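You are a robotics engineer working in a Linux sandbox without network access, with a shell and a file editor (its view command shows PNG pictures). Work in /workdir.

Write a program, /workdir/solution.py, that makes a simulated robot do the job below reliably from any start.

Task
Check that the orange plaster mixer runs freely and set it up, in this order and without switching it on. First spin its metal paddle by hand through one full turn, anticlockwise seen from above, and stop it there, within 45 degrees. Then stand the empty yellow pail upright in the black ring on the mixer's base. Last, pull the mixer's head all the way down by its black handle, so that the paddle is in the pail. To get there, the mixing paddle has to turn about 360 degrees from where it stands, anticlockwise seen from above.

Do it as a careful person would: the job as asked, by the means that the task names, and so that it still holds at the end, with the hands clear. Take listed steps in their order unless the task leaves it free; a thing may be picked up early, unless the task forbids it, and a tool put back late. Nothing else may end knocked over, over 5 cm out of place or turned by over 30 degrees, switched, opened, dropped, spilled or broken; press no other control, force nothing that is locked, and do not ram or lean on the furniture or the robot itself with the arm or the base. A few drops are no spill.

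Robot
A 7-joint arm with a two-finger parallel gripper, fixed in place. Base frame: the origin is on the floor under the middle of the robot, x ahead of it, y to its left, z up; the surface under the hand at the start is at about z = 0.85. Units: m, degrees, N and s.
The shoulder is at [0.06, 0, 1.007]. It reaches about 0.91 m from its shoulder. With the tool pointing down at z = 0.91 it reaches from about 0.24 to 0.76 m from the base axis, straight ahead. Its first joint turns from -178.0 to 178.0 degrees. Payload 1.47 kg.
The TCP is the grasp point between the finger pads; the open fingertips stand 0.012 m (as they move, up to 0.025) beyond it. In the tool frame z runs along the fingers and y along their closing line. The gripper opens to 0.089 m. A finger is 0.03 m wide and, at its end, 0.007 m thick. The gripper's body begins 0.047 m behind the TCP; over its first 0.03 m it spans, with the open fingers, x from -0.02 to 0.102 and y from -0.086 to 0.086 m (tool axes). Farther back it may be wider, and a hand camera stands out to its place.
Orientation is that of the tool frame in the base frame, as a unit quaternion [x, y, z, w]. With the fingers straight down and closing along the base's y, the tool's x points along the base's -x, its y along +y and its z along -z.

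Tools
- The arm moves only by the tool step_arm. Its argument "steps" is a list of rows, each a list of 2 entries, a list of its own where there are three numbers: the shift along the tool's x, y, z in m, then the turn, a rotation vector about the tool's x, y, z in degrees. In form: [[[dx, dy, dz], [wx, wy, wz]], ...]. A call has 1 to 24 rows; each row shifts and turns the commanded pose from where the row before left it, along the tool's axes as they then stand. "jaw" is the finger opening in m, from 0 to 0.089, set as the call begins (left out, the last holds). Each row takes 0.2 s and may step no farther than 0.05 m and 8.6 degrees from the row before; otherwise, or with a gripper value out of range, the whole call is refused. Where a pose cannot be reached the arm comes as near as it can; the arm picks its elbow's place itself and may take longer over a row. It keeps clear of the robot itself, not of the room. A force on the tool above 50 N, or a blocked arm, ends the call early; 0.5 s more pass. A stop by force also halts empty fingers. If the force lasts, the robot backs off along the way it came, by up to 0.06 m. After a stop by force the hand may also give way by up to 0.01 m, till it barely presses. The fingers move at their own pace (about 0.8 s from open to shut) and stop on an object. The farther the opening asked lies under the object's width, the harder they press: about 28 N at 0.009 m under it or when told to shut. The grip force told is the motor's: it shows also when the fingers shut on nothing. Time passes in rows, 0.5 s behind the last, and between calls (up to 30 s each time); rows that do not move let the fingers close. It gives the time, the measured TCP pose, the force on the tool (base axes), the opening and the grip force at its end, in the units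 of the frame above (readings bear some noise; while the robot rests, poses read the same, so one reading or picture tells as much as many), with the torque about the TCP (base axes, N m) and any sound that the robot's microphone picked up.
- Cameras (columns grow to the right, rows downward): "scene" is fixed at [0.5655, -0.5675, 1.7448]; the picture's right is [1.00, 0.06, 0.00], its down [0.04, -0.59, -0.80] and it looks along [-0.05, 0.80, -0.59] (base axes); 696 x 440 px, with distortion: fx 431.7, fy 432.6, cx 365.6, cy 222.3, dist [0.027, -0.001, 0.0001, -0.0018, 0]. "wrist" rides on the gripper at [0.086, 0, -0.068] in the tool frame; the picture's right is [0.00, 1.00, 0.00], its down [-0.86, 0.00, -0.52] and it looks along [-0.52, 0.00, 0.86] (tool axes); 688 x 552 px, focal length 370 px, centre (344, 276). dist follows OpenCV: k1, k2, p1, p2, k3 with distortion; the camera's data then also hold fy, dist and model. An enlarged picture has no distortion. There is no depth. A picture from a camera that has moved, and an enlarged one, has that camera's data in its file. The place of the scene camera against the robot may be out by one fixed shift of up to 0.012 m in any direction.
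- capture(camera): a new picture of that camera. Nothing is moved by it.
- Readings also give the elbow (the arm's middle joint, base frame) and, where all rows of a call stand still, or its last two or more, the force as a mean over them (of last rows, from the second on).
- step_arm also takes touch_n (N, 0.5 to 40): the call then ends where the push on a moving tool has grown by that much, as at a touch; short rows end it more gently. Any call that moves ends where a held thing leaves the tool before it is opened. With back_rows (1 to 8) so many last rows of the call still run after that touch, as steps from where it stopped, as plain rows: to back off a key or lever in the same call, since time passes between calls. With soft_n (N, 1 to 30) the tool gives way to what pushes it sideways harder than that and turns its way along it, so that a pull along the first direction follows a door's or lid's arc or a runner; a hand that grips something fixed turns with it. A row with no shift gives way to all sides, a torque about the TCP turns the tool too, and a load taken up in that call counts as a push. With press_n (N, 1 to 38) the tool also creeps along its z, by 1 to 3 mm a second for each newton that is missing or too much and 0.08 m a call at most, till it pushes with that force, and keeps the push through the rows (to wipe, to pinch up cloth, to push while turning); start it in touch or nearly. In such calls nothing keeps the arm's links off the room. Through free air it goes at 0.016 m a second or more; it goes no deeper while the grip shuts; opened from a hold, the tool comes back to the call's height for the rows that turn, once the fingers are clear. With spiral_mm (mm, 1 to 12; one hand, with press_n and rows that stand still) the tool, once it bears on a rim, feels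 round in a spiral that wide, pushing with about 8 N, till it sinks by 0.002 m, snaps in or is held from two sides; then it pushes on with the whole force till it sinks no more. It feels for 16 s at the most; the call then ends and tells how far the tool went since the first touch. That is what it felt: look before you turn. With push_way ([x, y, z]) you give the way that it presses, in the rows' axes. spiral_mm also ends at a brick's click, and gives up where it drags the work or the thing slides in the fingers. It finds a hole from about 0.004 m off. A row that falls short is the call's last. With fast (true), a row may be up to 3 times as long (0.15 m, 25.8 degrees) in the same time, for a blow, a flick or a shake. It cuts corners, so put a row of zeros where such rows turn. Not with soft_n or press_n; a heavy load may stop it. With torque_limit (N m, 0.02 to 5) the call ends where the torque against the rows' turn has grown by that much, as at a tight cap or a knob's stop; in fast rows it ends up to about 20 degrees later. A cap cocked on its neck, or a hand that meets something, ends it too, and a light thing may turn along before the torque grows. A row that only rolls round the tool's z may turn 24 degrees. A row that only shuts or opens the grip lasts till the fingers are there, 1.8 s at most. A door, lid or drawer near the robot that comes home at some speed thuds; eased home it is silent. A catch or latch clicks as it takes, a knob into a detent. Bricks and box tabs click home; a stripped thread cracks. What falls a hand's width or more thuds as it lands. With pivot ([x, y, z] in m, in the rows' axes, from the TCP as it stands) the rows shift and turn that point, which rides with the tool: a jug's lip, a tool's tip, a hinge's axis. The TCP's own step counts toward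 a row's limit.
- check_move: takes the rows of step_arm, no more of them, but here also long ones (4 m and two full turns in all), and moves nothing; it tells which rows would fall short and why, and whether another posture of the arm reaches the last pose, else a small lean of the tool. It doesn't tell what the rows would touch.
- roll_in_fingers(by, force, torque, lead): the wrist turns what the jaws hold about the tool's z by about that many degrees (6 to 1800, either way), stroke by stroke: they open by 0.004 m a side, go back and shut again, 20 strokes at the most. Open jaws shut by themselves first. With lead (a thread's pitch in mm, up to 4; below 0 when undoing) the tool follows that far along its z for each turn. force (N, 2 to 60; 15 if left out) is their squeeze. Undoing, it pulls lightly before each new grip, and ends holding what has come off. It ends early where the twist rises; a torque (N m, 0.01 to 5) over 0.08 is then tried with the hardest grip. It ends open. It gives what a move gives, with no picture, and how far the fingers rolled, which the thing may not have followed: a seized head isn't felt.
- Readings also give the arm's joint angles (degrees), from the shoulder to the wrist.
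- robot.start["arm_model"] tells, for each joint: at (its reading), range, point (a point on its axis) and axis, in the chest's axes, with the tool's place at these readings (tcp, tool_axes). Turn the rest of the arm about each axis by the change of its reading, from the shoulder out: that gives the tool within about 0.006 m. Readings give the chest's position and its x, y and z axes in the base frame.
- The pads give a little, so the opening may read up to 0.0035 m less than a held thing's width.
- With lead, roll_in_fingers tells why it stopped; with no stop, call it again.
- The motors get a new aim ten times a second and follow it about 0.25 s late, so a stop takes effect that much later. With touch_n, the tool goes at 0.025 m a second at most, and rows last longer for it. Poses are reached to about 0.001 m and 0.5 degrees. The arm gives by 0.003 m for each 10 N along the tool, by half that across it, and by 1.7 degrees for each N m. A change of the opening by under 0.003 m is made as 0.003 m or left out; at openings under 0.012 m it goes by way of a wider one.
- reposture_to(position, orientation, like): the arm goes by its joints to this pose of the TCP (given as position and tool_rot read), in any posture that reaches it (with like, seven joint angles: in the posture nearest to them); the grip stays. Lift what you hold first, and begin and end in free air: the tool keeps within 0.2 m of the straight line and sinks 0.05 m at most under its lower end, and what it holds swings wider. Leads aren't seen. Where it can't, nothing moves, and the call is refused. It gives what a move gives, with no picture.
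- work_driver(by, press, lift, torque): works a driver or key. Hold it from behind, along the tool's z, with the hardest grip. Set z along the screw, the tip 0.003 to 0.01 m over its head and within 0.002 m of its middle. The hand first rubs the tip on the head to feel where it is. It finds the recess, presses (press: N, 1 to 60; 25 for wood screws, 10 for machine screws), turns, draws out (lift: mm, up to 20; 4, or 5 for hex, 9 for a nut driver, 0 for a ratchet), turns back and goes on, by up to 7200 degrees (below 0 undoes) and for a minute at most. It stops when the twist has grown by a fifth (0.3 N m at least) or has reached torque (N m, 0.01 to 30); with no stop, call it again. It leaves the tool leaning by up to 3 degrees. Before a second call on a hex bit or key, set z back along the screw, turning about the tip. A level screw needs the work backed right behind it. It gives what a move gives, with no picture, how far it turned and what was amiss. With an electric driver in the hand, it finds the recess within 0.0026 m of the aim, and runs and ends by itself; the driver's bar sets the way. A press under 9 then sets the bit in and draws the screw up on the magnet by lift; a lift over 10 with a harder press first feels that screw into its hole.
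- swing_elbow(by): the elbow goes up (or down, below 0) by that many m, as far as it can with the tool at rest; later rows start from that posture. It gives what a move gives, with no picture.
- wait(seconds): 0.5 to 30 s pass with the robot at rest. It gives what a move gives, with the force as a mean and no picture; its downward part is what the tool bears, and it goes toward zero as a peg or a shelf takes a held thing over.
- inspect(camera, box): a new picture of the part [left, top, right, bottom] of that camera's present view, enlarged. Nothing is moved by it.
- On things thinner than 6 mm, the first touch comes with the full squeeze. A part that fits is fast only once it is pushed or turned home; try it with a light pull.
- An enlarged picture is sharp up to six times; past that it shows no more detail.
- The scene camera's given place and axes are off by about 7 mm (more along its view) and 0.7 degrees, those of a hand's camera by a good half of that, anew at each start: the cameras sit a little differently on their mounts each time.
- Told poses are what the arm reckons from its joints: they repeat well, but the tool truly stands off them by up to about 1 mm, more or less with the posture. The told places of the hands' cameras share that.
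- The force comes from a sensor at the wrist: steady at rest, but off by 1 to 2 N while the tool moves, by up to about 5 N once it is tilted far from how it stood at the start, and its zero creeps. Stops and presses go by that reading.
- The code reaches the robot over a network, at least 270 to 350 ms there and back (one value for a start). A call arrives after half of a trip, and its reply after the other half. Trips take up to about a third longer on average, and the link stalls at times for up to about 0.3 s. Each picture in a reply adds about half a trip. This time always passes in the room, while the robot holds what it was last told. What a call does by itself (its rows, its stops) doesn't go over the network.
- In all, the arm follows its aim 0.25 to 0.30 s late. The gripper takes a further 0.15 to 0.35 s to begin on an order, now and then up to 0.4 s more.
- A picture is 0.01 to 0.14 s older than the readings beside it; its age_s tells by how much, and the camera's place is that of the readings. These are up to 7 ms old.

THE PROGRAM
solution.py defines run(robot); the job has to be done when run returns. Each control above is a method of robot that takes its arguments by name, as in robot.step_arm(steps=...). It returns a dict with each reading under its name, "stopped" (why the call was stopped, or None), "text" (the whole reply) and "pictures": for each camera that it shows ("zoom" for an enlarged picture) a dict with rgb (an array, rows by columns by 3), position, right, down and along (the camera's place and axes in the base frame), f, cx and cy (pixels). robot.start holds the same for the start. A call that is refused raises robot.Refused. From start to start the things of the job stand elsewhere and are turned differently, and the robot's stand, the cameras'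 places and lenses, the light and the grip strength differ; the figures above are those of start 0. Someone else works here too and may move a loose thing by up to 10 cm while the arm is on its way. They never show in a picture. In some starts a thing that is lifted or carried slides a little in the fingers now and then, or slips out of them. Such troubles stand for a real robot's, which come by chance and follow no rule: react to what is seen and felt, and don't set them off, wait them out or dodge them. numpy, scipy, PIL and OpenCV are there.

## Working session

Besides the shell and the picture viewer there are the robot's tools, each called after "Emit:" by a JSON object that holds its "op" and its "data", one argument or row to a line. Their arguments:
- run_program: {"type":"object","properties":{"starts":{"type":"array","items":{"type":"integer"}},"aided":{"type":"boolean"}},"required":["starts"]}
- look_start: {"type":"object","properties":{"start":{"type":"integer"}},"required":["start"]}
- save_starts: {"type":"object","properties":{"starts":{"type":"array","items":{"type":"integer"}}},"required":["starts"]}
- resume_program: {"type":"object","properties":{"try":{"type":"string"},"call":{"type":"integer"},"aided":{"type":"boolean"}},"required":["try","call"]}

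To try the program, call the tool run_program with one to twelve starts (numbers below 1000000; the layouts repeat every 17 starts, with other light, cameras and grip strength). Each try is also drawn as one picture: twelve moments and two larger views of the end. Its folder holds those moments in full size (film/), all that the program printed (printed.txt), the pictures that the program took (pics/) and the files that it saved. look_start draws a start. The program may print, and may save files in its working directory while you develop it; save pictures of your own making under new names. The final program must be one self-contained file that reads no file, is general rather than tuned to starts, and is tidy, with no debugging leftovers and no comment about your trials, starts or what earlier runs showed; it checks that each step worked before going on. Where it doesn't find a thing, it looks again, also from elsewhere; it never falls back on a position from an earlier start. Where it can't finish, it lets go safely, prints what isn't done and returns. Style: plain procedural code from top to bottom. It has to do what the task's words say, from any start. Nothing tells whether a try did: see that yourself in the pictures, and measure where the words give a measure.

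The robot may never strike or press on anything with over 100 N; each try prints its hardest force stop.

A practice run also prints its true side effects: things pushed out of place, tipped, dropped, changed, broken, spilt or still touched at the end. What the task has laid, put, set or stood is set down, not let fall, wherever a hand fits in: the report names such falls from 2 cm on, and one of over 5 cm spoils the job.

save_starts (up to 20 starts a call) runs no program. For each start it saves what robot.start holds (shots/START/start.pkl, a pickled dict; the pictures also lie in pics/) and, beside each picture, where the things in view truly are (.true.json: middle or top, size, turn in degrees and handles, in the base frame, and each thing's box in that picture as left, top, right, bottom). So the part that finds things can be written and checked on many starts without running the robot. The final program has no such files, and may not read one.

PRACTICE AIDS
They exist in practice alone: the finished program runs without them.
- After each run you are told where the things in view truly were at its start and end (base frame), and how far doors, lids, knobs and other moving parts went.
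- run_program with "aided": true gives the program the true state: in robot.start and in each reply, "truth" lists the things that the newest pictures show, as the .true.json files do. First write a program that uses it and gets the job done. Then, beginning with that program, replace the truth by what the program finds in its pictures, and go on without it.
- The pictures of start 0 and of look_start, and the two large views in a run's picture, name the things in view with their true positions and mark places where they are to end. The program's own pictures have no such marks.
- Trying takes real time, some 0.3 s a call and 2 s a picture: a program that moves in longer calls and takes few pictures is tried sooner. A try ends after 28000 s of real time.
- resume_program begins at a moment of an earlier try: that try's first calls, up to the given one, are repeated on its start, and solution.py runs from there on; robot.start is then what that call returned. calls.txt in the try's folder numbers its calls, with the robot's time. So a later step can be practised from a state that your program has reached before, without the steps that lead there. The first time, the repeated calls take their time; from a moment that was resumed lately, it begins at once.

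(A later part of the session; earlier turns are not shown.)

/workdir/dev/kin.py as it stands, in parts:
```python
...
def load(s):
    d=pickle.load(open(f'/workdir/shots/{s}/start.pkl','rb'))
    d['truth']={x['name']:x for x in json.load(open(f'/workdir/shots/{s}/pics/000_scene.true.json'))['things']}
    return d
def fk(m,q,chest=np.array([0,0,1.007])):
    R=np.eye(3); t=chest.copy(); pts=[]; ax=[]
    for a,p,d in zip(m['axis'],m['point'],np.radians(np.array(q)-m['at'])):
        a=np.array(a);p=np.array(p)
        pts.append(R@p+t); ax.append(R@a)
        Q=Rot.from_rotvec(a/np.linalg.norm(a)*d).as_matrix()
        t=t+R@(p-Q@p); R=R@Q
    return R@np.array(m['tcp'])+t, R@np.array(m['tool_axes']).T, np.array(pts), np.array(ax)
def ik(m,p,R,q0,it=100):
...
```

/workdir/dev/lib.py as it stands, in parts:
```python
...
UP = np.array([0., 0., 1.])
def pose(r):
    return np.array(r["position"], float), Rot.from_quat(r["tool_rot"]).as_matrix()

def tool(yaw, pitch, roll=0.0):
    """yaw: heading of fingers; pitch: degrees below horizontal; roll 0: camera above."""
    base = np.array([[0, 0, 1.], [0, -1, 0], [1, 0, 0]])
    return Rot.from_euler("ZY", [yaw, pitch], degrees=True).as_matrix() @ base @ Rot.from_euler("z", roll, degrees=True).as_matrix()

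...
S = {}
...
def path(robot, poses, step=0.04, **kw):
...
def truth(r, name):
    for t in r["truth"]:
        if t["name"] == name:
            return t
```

View /workdir/pics/a.png

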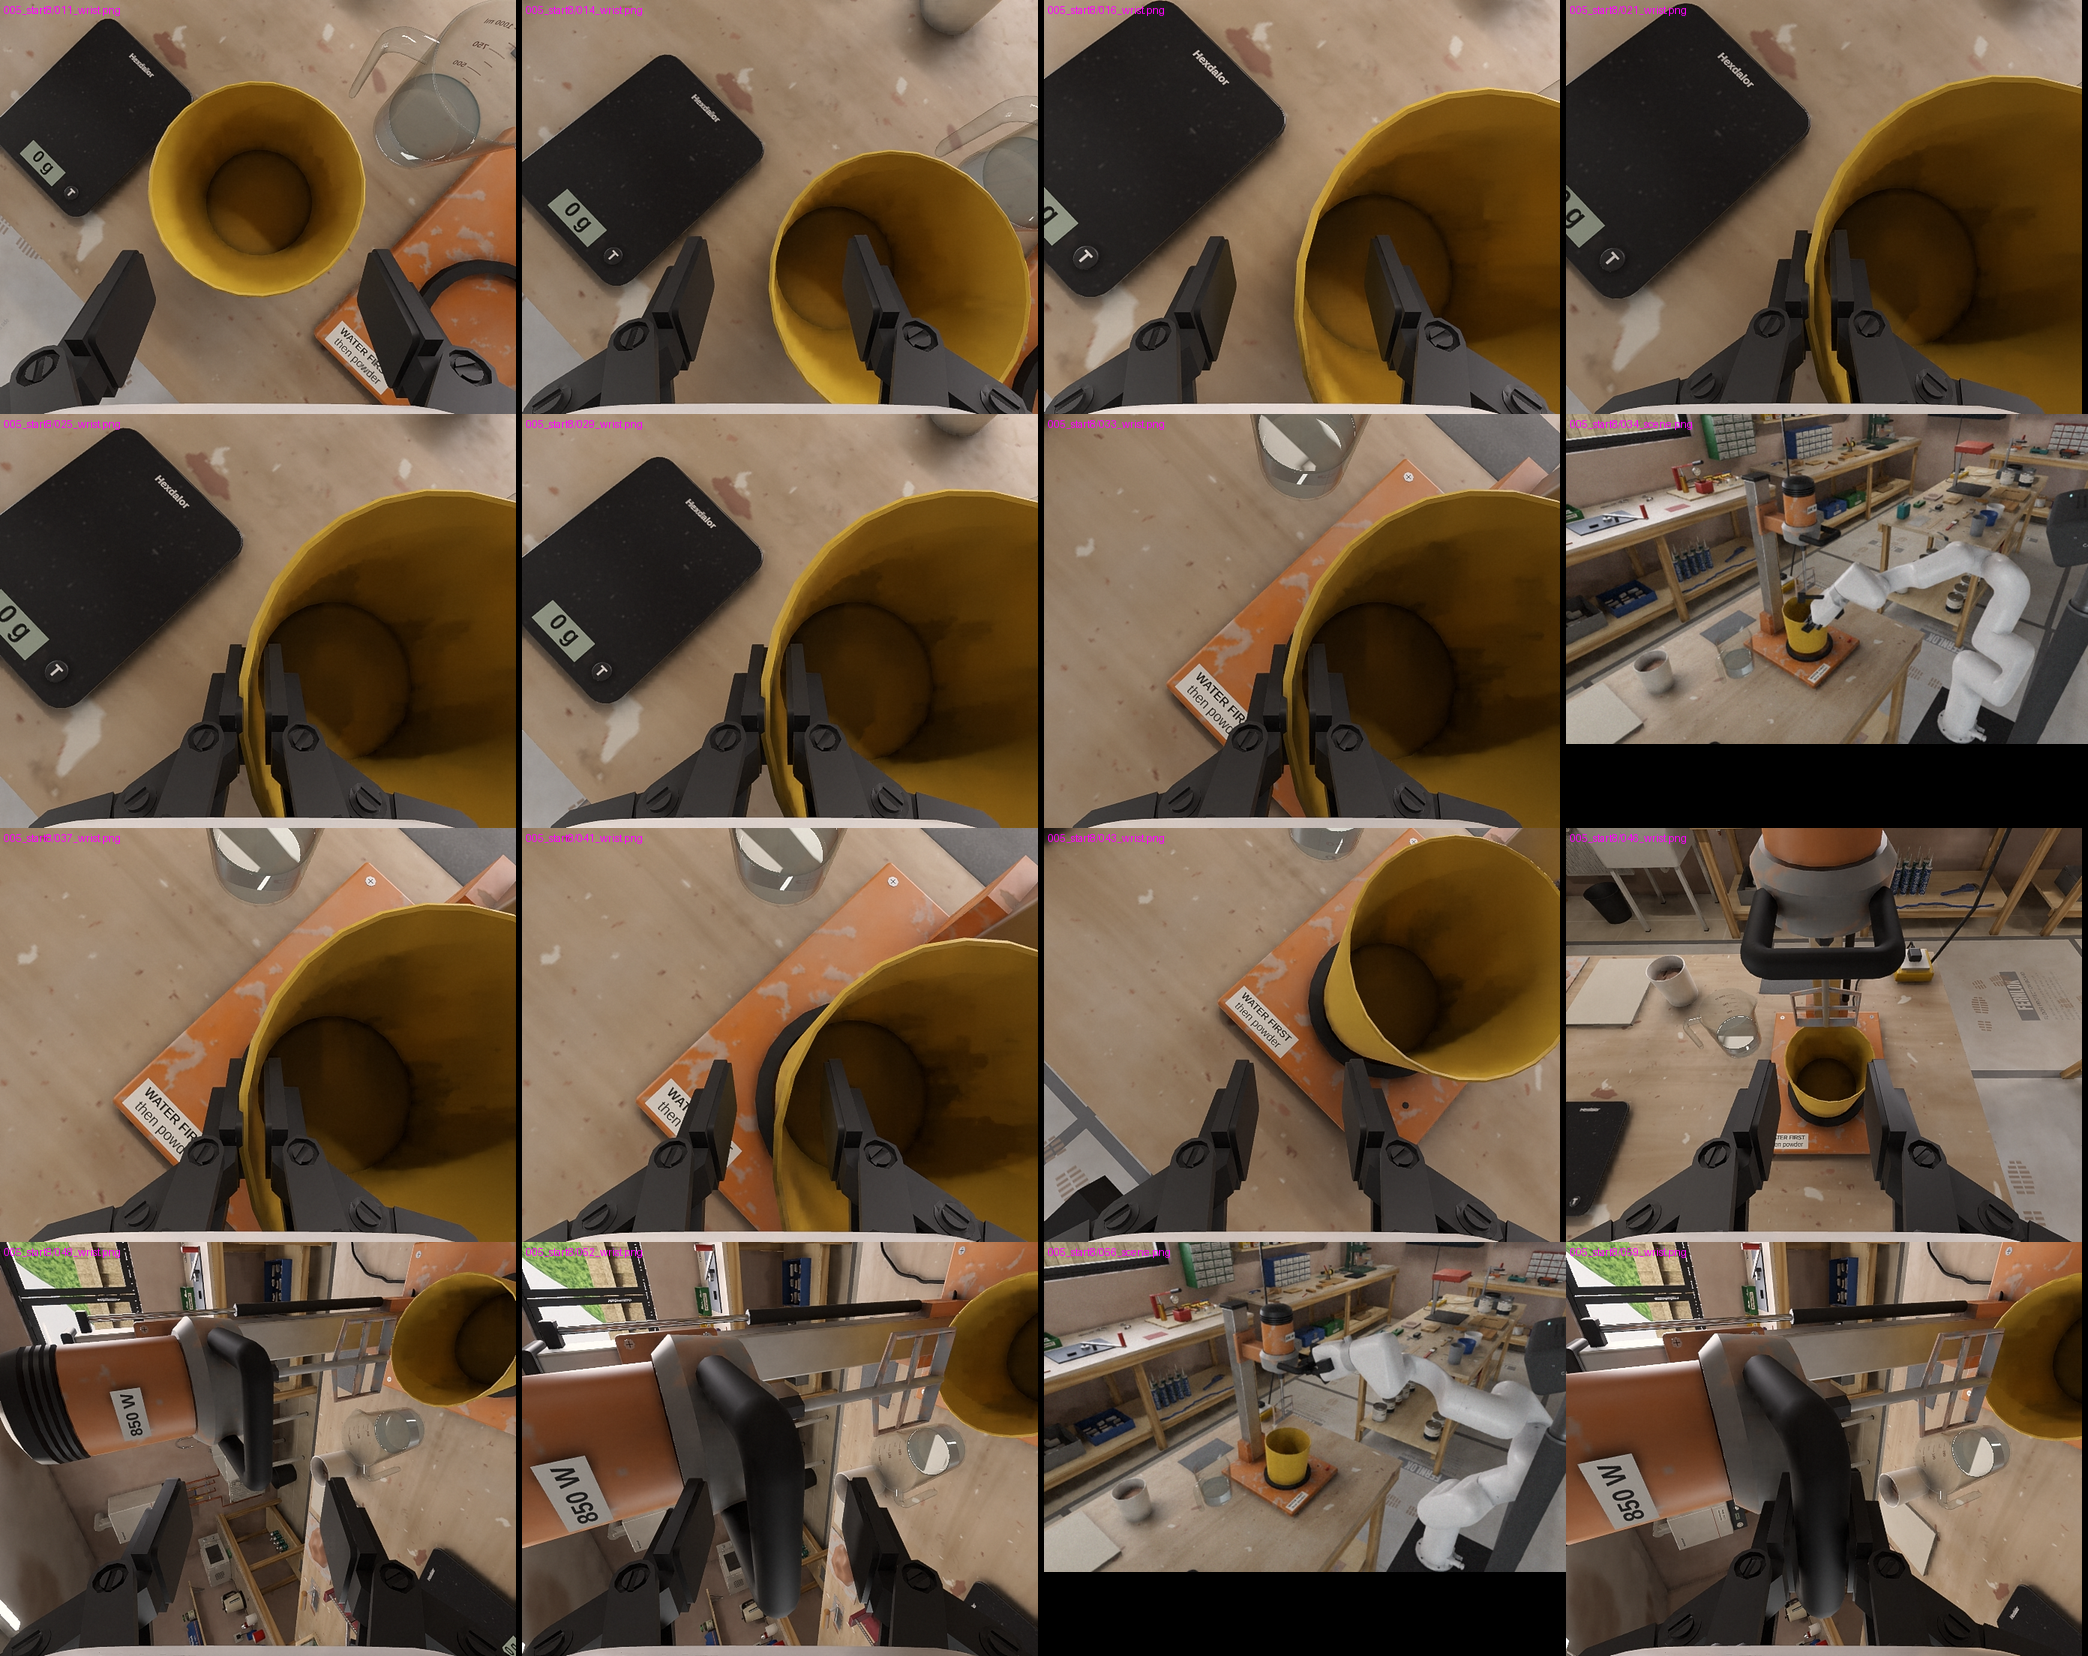

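```bash
cd /workdir/dev; cat > post.py <<'EOF'
from kin import *
np.set_printoptions(precision=3,suppress=True,linewidth=170)
def rim_grip(foot, heading, pitch=50, depth=0.014):
    t = np.array([np.cos(np.radians(heading)), np.sin(np.radians(heading)), 0])
    e = np.cross(UP, t)
    w = UP + 0.1 * e; w /= np.linalg.norm(w)
    c, s = np.cos(np.radians(pitch)), np.sin(np.radians(pitch))
    z, x = t * c - w * s, t * s + w * c
    return foot + UP * 0.15 + e * 0.083 - w * depth, np.column_stack([x, np.cross(z, x), z])
def like(p,R,roll=0):
    w=p-0.25*R[:,2]
    return [np.degrees(np.arctan2(w[1],w[0]-0.06)),-20,0,120,0,np.degrees(np.arcsin(-R[2,2]))-25,roll]
hand=np.array([[0,0,0.025],[0,.055,.012],[0,-.055,.012],[0,.086,-.06],[0,-.086,-.06],[.102,.02,-.05],[.102,-.02,-.05],[.11,0,-.09],[-.07,.02,-.07],[-.07,-.02,-.07],[-.07,0,-.13],[.045,0,-.2],[-.045,0,-.2],[0,.045,-.2],[0,-.045,-.2],[.045,0,-.29],[-.045,0,-.29],[0,.045,-.29],[0,-.045,-.29]])
def box(P,lo,hi): return np.linalg.norm(np.maximum(0,np.maximum(np.array(lo)-P,P-np.array(hi))),axis=1).min()
def clear(m,q,o,M,pail):
    p,R,_,_=fk(m,q); W=p+hand@R.T; P=(W-o)@M
    return [box(P,[-.122,-.055,1.33],[0,.055,1.36]),box(P,[-.055,-.055,1.3],[.2,.055,1.52]),box(P,[-.05,-.05,1.115],[.05,.05,1.2]),box(W,pail+[-.085,-.085,-.075],pail+[.085,.085,.075])]
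for s in [0,1,2,4,5,8,11,13,15]:
    d=load(s); m=d['arm_model']; b=d['truth']['mixer base']; yaw=b['yaw']+90
    M=Rot.from_euler('z',yaw,degrees=True).as_matrix(); o=np.array(b['top'][:2]+[0]); at=lambda *x:o+M@x
    T=lambda h,p,r=0:tool(yaw+h,p,r); c=np.array(d['truth']['mixing pail']['centre']); f=c-UP*.075
    p,R=pose(d); l=M.T@(p-o)
    print('start',s,(M.T@(c-o))[:2])
    q,_=ik(m,at(min(l[0],-.33),l[1],l[2]),R,m['at'])
    seq=[('V1',at(-.22,0,1.13),T(0,50),0,1),('V2',*rim_grip(at(0,0,.89),yaw+45,55),0,0),('V1',at(-.18,0,1.10),T(0,45),0,0),('pad',at(-.14,-.04,1.16),T(20,5),0,1),
      ('back',at(-.16,0.0,1.16),T(20,5),0,0),('pail',f+UP*.25-M@[.04,.04,0],T(40,58),0,1),('pick',*rim_grip(f,yaw+45,55),0,0),('place',*rim_grip(at(0,0,.89),yaw+45,55),0,0),('out',at(-.18,0,1.10),T(10,50),0,0),
      ('hl',at(-.21,0,1.40),T(0,40,90),90,1),('h',at(-.111,0,1.345),T(0,40,90),90,0),('hd',at(-.111,0,1.105),T(0,40,90),90,0)]
    for n,p,R,roll,rep in seq:
        q1,e=ik(m,p,R,like(p,R,roll) if rep else q)
        cl=np.min([clear(m,q+(q1-q)*t,o,M,c) for t in np.linspace(0,1,20)],axis=0) if rep else np.array(clear(m,q1,o,M,c))
        print('  %-6s'%n,q1.round(0),'%.3f'%e,'R' if rep else ' ',cl); q=q1
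EOF
python3 post.py
```

```text
start 0 [-0.194  0.283]
  V1     [  4. -35.   3. 139.  -5.  37.  10.] 0.000 R [0.091 0.133 0.129 0.181]
  V2     [ 29.   7. -24. 111.  36.  36. -65.] 0.000   [0.062 0.111 0.031 0.1  ]
  V1     [  5. -28.   1. 142. -11.  22.  15.] 0.000   [0.099 0.125 0.094 0.17 ]
  pad    [ 50. -18. -64. 143. -50. -41.  20.] 0.000 R [0.065 0.088 0.053 0.17 ]
  back   [ 41. -21. -47. 151. -36. -40.  11.] 0.000   [0.095 0.141 0.08  0.213]
  pail   [ 37. -15.  -3. 124.   4.  40.  -9.] 0.000 R [0.068 0.081 0.045 0.079]
  pick   [ 36.  -1.   7. 130. -14.  16.   9.] 0.000   [0.297 0.344 0.278 0.   ]
  place  [ 25.   7. -20. 111.  35.  36. -64.] 0.000   [0.062 0.111 0.031 0.1  ]
  out    [ 13. -26.  -7. 137.  -1.  29.  -4.] 0.000   [0.096 0.116 0.081 0.169]
  hl     [  3. -24.   4.  91.  -5.  63.  98.] 0.000 R [0.009 0.07  0.081 0.169]
  h      [  3. -12.   3.  91.  -6.  51.  98.] 0.000   [0.001 0.011 0.129 0.355]
  hd     [ -1. -15.   6. 133. -12.  12. 106.] 0.000   [0.121 0.102 0.016 0.186]
start 1 [-0.071  0.276]
  V1     [  6. -46.   3. 145.  -5.  41.  11.] 0.000 R [0.092 0.134 0.129 0.19 ]
  V2     [ 42.  -3. -34. 123.  29.  32. -60.] 0.000   [0.062 0.111 0.031 0.091]
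  V1     [  6. -39.   2. 149. -10.  25.  15.] 0.000   [0.099 0.125 0.094 0.165]
  pad    [ 41. -33. -55. 155. -44. -34.   7.] 0.000 R [0.067 0.092 0.059 0.165]
  back   [ 32. -33. -38. 160. -34. -36.   6.] 0.000   [0.095 0.141 0.08  0.209]
  pail   [ 34.  -4.  -6. 112.   9.  41. -17.] 0.000 R [0.048 0.046 0.    0.079]
  pick   [ 39.   8.  -1. 120.  -3.  17.  -6.] 0.000   [0.21  0.24  0.219 0.   ]
  place  [ 21.  -3. -13. 122.  31.  32. -62.] 0.000   [0.062 0.111 0.031 0.091]
  out    [  4. -37.   2. 145.   8.  32.  -9.] 0.000   [0.096 0.116 0.081 0.165]
  hl     [  5. -32.   4.  96.  -5.  66.  98.] 0.000 R [0.009 0.071 0.081 0.165]
  h      [  4. -21.   3.  99.  -6.  52.  99.] 0.000   [0.001 0.011 0.129 0.352]
  hd     [  0. -25.   5. 142. -10.  13. 105.] 0.000   [0.121 0.102 0.016 0.182]
start 2 [-0.223  0.233]
  V1     [ 51. -54.   3. 148.  -4.  45.  10.] 0.000 R [0.087 0.128 0.128 0.134]
  V2     [ 91. -12. -37. 130.  20.  30. -54.] 0.000   [0.062 0.111 0.031 0.093]
  V1     [ 50. -47.   2. 154.  -8.  29.  12.] 0.000   [0.099 0.125 0.094 0.12 ]
  pad    [ 82. -44. -52. 160. -44. -28.   3.] 0.000 R [0.068 0.094 0.061 0.12 ]
  back   [ 72. -42. -37. 166. -36. -31.   5.] 0.000   [0.095 0.141 0.08  0.154]
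  pail   [ 82. -41.  -1. 143.   2.  46.  -5.] 0.000 R [0.078 0.097 0.06  0.079]
  pick   [ 79. -26.  16. 153.  -4.  18.   7.] 0.000   [0.299 0.349 0.264 0.   ]
  place  [ 96. -13. -42. 130.  17.  29. -52.] 0.000   [0.062 0.111 0.031 0.093]
  out    [ 61. -45. -10. 149.  -9.  36.   2.] 0.000   [0.096 0.116 0.081 0.115]
  hl     [ 50. -37.   3.  99.  -5.  68.  98.] 0.000 R [0.012 0.072 0.081 0.115]
  h      [ 49. -27.   2. 104.  -5.  54.  98.] 0.000   [0.001 0.011 0.129 0.327]
  hd     [ 46. -32.   4. 148.  -9.  15. 103.] 0.000   [0.121 0.102 0.016 0.137]
start 4 [-0.17   0.261]
  V1     [ 57. -50.   6. 146.  -9.  46.  21.] 0.000 R [0.083 0.123 0.126 0.154]
  V2     [ 94.  -9. -35. 129.  18.  27. -47.] 0.000   [0.062 0.111 0.031 0.083]
  V1     [ 55. -44.   6. 151. -14.  30.  26.] 0.000   [0.099 0.125 0.094 0.125]
  pad    [ 76. -36. -37. 163. -31. -34.   3.] 0.000 R [0.074 0.094 0.06  0.125]
  back   [ 68. -37. -20. 167. -20. -35.   3.] 0.000   [0.095 0.141 0.08  0.18 ]
  pail   [ 85. -22.   0. 130.  -0.  41.   1.] 0.000 R [0.071 0.085 0.043 0.079]
  pick   [ 80.  -6.  15. 134. -21.  18.  22.] 0.000   [0.267 0.314 0.248 0.   ]
  place  [ 87.  -9. -27. 129.  21.  28. -49.] 0.000   [0.062 0.111 0.031 0.083]
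  out    [ 60. -42.  -1. 148.  -6.  35.   8.] 0.000   [0.096 0.116 0.081 0.125]
  hl     [ 55. -35.   7.  97. -10.  69. 106.] 0.000 R [0.011 0.071 0.081 0.125]
  h      [ 54. -25.   5. 102. -11.  55. 107.] 0.000   [0.001 0.011 0.129 0.329]
  hd     [ 48. -31.   8. 145. -18.  17. 117.] 0.000   [0.121 0.102 0.016 0.152]
start 5 [-0.069  0.272]
  V1     [  4. -35.   3. 139.  -5.  37.  10.] 0.000 R [0.091 0.133 0.129 0.188]
  V2     [ 29.   7. -24. 111.  36.  36. -65.] 0.000   [0.062 0.111 0.031 0.087]
  V1     [  5. -28.   1. 142. -11.  22.  15.] 0.000   [0.099 0.125 0.094 0.162]
  pad    [ 50. -18. -64. 143. -50. -41.  20.] 0.000 R [0.065 0.088 0.053 0.162]
  back   [ 41. -21. -47. 151. -36. -40.  11.] 0.000   [0.095 0.141 0.08  0.207]
  pail   [ 31.   5.  -6. 102.  12.  43. -22.] 0.000 R [0.042 0.038 0.    0.079]
  pick   [ 38.  15.  -3. 110.   5.  20. -15.] 0.000   [0.206 0.237 0.215 0.   ]
  place  [ 12.   7.  -5. 111.  32.  35. -63.] 0.000   [0.062 0.111 0.031 0.087]
  out    [  3. -26.   3. 137.   9.  29. -11.] 0.000   [0.096 0.116 0.081 0.162]
  hl     [  3. -24.   4.  91.  -5.  63.  98.] 0.000 R [0.008 0.07  0.081 0.162]
  h      [  3. -12.   3.  91.  -6.  51.  98.] 0.000   [0.001 0.011 0.129 0.349]
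  hd     [ -1. -15.   6. 133. -12.  12. 106.] 0.000   [0.121 0.102 0.016 0.18 ]
start 8 [-0.07   0.301]
  V1     [ 14. -54.   7. 148.  -9.  48.  24.] 0.000 R [0.093 0.134 0.129 0.209]
  V2     [ 51. -13. -35. 132.  12.  26. -42.] 0.000   [0.062 0.111 0.031 0.116]
  V1     [ 12. -48.   7. 153. -15.  32.  27.] 0.000   [0.099 0.125 0.094 0.186]
  pad    [ 28. -40. -32. 166. -28. -33.   2.] 0.000 R [0.076 0.095 0.06  0.186]
  back   [ 21. -42. -15. 170. -18. -34.   4.] 0.000   [0.095 0.141 0.08  0.226]
  pail   [ 39.  -4.  -1. 112.   1.  40.  -2.] 0.000 R [0.047 0.05  0.001 0.079]
  pick   [ 44.  11.   3. 115. -19.  20.  16.] 0.000   [0.227 0.256 0.242 0.   ]
  place  [ 30. -11. -15. 132.  22.  27. -49.] 0.000   [0.062 0.111 0.031 0.116]
  out    [  8. -46.   7. 150.   3.  36.   3.] 0.000   [0.096 0.116 0.081 0.186]
  hl     [ 11. -37.   7.  98. -11.  71. 108.] 0.000 R [0.013 0.074 0.081 0.186]
  h      [ 11. -27.   5. 103. -12.  56. 108.] 0.000   [0.001 0.011 0.129 0.366]
  hd     [  5. -34.   8. 147. -19.  18. 120.] 0.000   [0.121 0.102 0.016 0.2  ]
start 11 [-0.118  0.25 ]
  V1     [ -0. -58.  -0. 150.  -0.  48.  -0.] 0.000 R [0.092 0.133 0.129 0.159]
  V2     [ 40. -16. -37. 133.  19.  32. -58.] 0.000   [0.062 0.111 0.031 0.065]
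  V1     [  1. -52.  -1. 156.  -1.  31.   1.] 0.000   [0.099 0.125 0.094 0.143]
  pad    [ 39. -58. -61. 160. -52. -16.  -0.] 0.000 R [0.063 0.1   0.066 0.143]
  back   [ 30. -54. -50. 166. -49. -21.   4.] 0.000   [0.095 0.141 0.08  0.193]
  pail   [ 31. -28.  -5. 134.   7.  43. -18.] 0.000 R [0.052 0.059 0.023 0.079]
  pick   [ 31. -15.   8. 145.   2.  15.  -9.] 0.000   [0.223 0.264 0.212 0.   ]
  place  [ 38. -16. -35. 133.  20.  32. -59.] 0.000   [0.062 0.111 0.031 0.065]
  out    [  7. -49.  -9. 151.   1.  38. -11.] 0.000   [0.096 0.116 0.081 0.142]
  hl     [  0. -40.  -0. 101.  -0.  69.  90.] 0.000 R [0.013 0.073 0.081 0.142]
  h      [  0. -30.  -0. 106.  -0.  54.  90.] 0.000   [0.001 0.011 0.129 0.338]
  hd     [  0. -37.  -0. 151.   0.  16.  90.] 0.000   [0.121 0.102 0.016 0.165]
start 13 [-0.237  0.211]
  V1     [  6. -46.   3. 145.  -5.  41.  11.] 0.000 R [0.092 0.134 0.129 0.139]
  V2     [ 42.  -3. -34. 123.  29.  32. -60.] 0.000   [0.062 0.111 0.031 0.067]
  V1     [  6. -39.   2. 149. -10.  25.  15.] 0.000   [0.099 0.125 0.094 0.116]
  pad    [ 41. -33. -55. 155. -44. -34.   7.] 0.000 R [0.067 0.092 0.059 0.116]
  back   [ 32. -33. -38. 160. -34. -36.   6.] 0.000   [0.095 0.141 0.08  0.164]
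  pail   [ 35. -40.  -2. 142.   3.  46.  -9.] 0.000 R [0.081 0.104 0.065 0.079]
  pick   [ 33. -25.  14. 152.  -1.  17.   2.] 0.000   [0.305 0.353 0.262 0.   ]
  place  [ 49.  -4. -41. 123.  28.  32. -60.] 0.000   [0.062 0.111 0.031 0.067]
  out    [ 19. -38. -11. 145. -10.  32.   3.] 0.000   [0.096 0.116 0.081 0.115]
  hl     [  5. -32.   4.  96.  -5.  66.  98.] 0.000 R [0.011 0.071 0.081 0.115]
  h      [  4. -21.   3.  99.  -6.  52.  99.] 0.000   [0.001 0.011 0.129 0.321]
  hd     [  0. -25.   5. 142. -10.  13. 105.] 0.000   [0.121 0.102 0.016 0.138]
start 15 [-0.173  0.318]
  V1     [ 51. -30.   7. 135.  -9.  36.  19.] 0.000 R [0.089 0.131 0.129 0.191]
  V2     [ 68.  11. -14. 106.  32.  34. -58.] 0.000   [0.062 0.111 0.031 0.123]
  V1     [ 52. -22.   4. 137. -18.  22.  25.] 0.000   [0.099 0.125 0.094 0.17 ]
  pad    [ 87.  -9. -51. 142. -41. -44.  21.] 0.000 R [0.071 0.091 0.053 0.17 ]
  back   [ 86. -15. -40. 148. -25. -42.   8.] 0.000   [0.095 0.141 0.08  0.213]
  pail   [ 84.  -1.  -1. 109.   1.  40.  -3.] 0.000 R [0.068 0.08  0.036 0.079]
  pick   [ 90.  14.   1. 111. -17.  21.  14.] 0.000   [0.301 0.344 0.294 0.   ]
  place  [ 56.  11.  -1. 107.  28.  33. -56.] 0.000   [0.062 0.111 0.031 0.123]
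  out    [ 51. -21.   4. 134.   3.  28.  -1.] 0.000   [0.096 0.116 0.081 0.169]
  hl     [ 50. -19.   8.  87.  -9.  64. 104.] 0.000 R [0.008 0.07  0.081 0.169]
  h      [ 50.  -7.   7.  86. -10.  52. 104.] 0.000   [0.001 0.011 0.129 0.357]
  hd     [ 43. -10.  10. 128. -23.  14. 119.] 0.000   [0.121 0.102 0.016 0.186]
```

```bash
cd /workdir; cat dev/lib.py > solution.py; cat >> solution.py <<'EOF'
import pickle
def rim_grip(foot, heading, pitch=55, depth=0.017):
    t = np.array([np.cos(np.radians(heading)), np.sin(np.radians(heading)), 0])
    e = np.cross(UP, t)
    w = UP + 0.09 * e; w /= np.linalg.norm(w)
    c, s = np.cos(np.radians(pitch)), np.sin(np.radians(pitch))
    z, x = t * c - w * s, t * s + w * c
    return foot + UP * 0.15 + e * 0.081 - w * depth, np.column_stack([x, np.cross(z, x), z])

def run(robot):
    S["r"] = robot.start
    log = []
    b = truth(robot.start, "mixer base")
    yaw = b["yaw"] + 90
    M = Rot.from_euler("z", yaw, degrees=True).as_matrix()
    o = np.array(b["top"][:2] + [0])
    at = lambda u, v, z: o + M @ [u, v, z]
    T = lambda h, p, r=0: tool(yaw + h, p, r)
    log.append(dict(label="start", pic=robot.start["pictures"]["wrist"], scene=robot.start["pictures"]["scene"], r={k: v for k, v in robot.start.items() if k != "pictures"}, truth=robot.start["truth"]))
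    def see(label, name="mixing pail", cam="wrist"):
        r = robot.capture(camera=cam)
        t = truth(r, name)
        print(label, name, t and {k: t.get(k) for k in ("centre", "tilt", "now", "yaw") if k in t})
        log.append(dict(label=label, pic=r["pictures"][cam], r=S["r"], truth=r["truth"]))
        pickle.dump(log, open("log.pkl", "wb"))
        return t
    still = [[[0, 0, 0], [0, 0, 0]]]
    def rest(n=3, **kw):
        S["r"] = r = robot.step_arm(steps=still * n, **kw)
        print("rest", r["position"], r["force"], r["ft_torque"], r["opening"], r["gripper_force"])
    def repo(p, R, roll=0):
        w = p - 0.25 * R[:, 2]
        like = [float(np.degrees(np.arctan2(w[1], w[0] - 0.06))), -20, 0, 120, 0, float(np.degrees(np.arcsin(-R[2, 2])) - 25), roll]
        S["r"] = r = robot.reposture_to(position=p.tolist(), orientation=Rot.from_matrix(R).as_quat().tolist(), like=like)
        print("repo", r["time_s"], np.round(np.array(r["position"]) - p, 4), r["joint angles"], r["stopped"])
    p, R = pose(robot.start)
    l = M.T @ (p - o)
    path(robot, [(at(min(l[0], -0.33), l[1], l[2]), R)])
    home = at(-0.21, 0, 1.12), T(0, 45)
    repo(*home); see("home")
    path(robot, [(at(-0.12, 0.07, 1.05), T(-30, 42))]); see("left")
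    path(robot, [(at(-0.14, 0.0, 1.05), T(15, 48)), (at(-0.085, 0.03, 1.04), T(45, 55))]); see("place0")
    path(robot, [(at(-0.18, 0, 1.08), T(5, 45))])
    look = at(-0.125, -0.035, 1.155), T(20, 5)
    repo(at(-0.16, -0.035, 1.155), T(20, 5)); see("low", "mixing paddle")
    path(robot, [look], jaw=0.0)
    def tip(u, v, a):
        R = T(10 + 18 * np.clip(a, 0, 140) / 140, 5)
        return at(u, v, 1.16) - 0.02 * R[:, 2], R
    def rad(a, r=0.038):
        return -r * np.cos(np.radians(a)), -r * np.sin(np.radians(a))
    for k in range(8):
        now = see("paddle", "mixing paddle")["now"]
        if now > 352:
            break
        wing = (now + 90 + 40) % 180 - 40
        end = min(wing + 360 - now, wing + 95, 156)
        a0, a1 = wing - 38, end - 16
        u, v = rad(a0, 0.044)
        pts = [tip(-0.085, v, a0), tip(u, v, a0)] + [tip(*rad(a), a) for a in np.linspace(a0, a1, int((a1 - a0) / 10) + 2)[1:]]
        path(robot, pts)
        u, v = rad(a1)
        R = pts[-1][1]
        path(robot, [(pts[-1][0] - 0.02 * R[:, 2] + M @ [0, -0.004, 0], R), (pts[-1][0] - 0.06 * R[:, 2], R), look])
    path(robot, [(at(-0.17, -0.035, 1.155), T(20, 5))], jaw=0.089)
    repo(*home)
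    c = np.array(see("home2")["centre"]); c[2] = 0.85
    for k in range(2):
        R = T(40, 58)
        path(robot, [(c + UP * 0.25 - M @ [0.04, 0.04, 0], R)])
        c = np.array(see("above")["centre"]); c[2] = 0.85
    g, R = rim_grip(c, yaw + 45)
    path(robot, [(g + UP * 0.06, R)], jaw=0.06); see("hover")
    path(robot, [(g, R)], touch_n=5); rest()
    rest(1, jaw=0.0); rest(); see("gripped")
    path(robot, [(g + UP * 0.015, R)], step=0.01); rest(); see("held")
    g1, R1 = rim_grip(at(-0.07, 0.235, 0.865), yaw + 45)
    path(robot, [(g1, R1), (g1 + UP * 0.03, R1)], step=0.02); rest(); see("held")
    g2, R2 = rim_grip(at(0, 0, 0.87), yaw + 45)
    path(robot, [(g2 + UP * 0.025, R2)], step=0.02); rest(); t = see("held")
    d = at(0, 0, 0) - t["centre"]; d[2] = 0
    if np.linalg.norm(d) > 0.02:
        see("lost", cam="scene"); return
    g2 = g2 + d
    path(robot, [(g2 + UP * 0.025, R2)]); see("held")
    path(robot, [(g2 - UP * 0.01, R2)], step=0.004, touch_n=5); rest(); see("held")
    rest(1, jaw=0.04); rest(); see("released")
    path(robot, [(g2 + UP * 0.05, R2), (at(-0.09, 0.0, 1.08), T(20, 50))], jaw=0.04);  rest(1, jaw=0.089); see("placed")
    path(robot, [(at(-0.09, 0.0, 1.07), T(0, 40))]); see("placed")
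    path(robot, [(at(-0.23, 0, 1.14), T(0, 45))])
    Rh = T(0, 38, 90)
    repo(at(-0.25, 0, 1.33), Rh, 90)
    path(robot, [(at(-0.111, 0, 1.345) - 0.09 * Rh[:, 2], Rh)], jaw=0.055); see("handle", "mixer head")
    path(robot, [(at(-0.111, 0, 1.345), Rh)], step=0.02); rest()
    rest(1, jaw=0.0); rest()
    path(robot, [(at(-0.111, 0, 1.125), Rh)], step=0.012); rest(); see("pull", "mixer head")
    path(robot, [(at(-0.111, 0, 1.085), Rh)], step=0.004, touch_n=12); rest(); see("pull", "mixer head")
    rest(1, jaw=0.055); rest()
    p, R = pose(S["r"])
    path(robot, [(p - 0.09 * R[:, 2], R)]); see("down", "mixer head")
EOF
```

```text
(no output)
```

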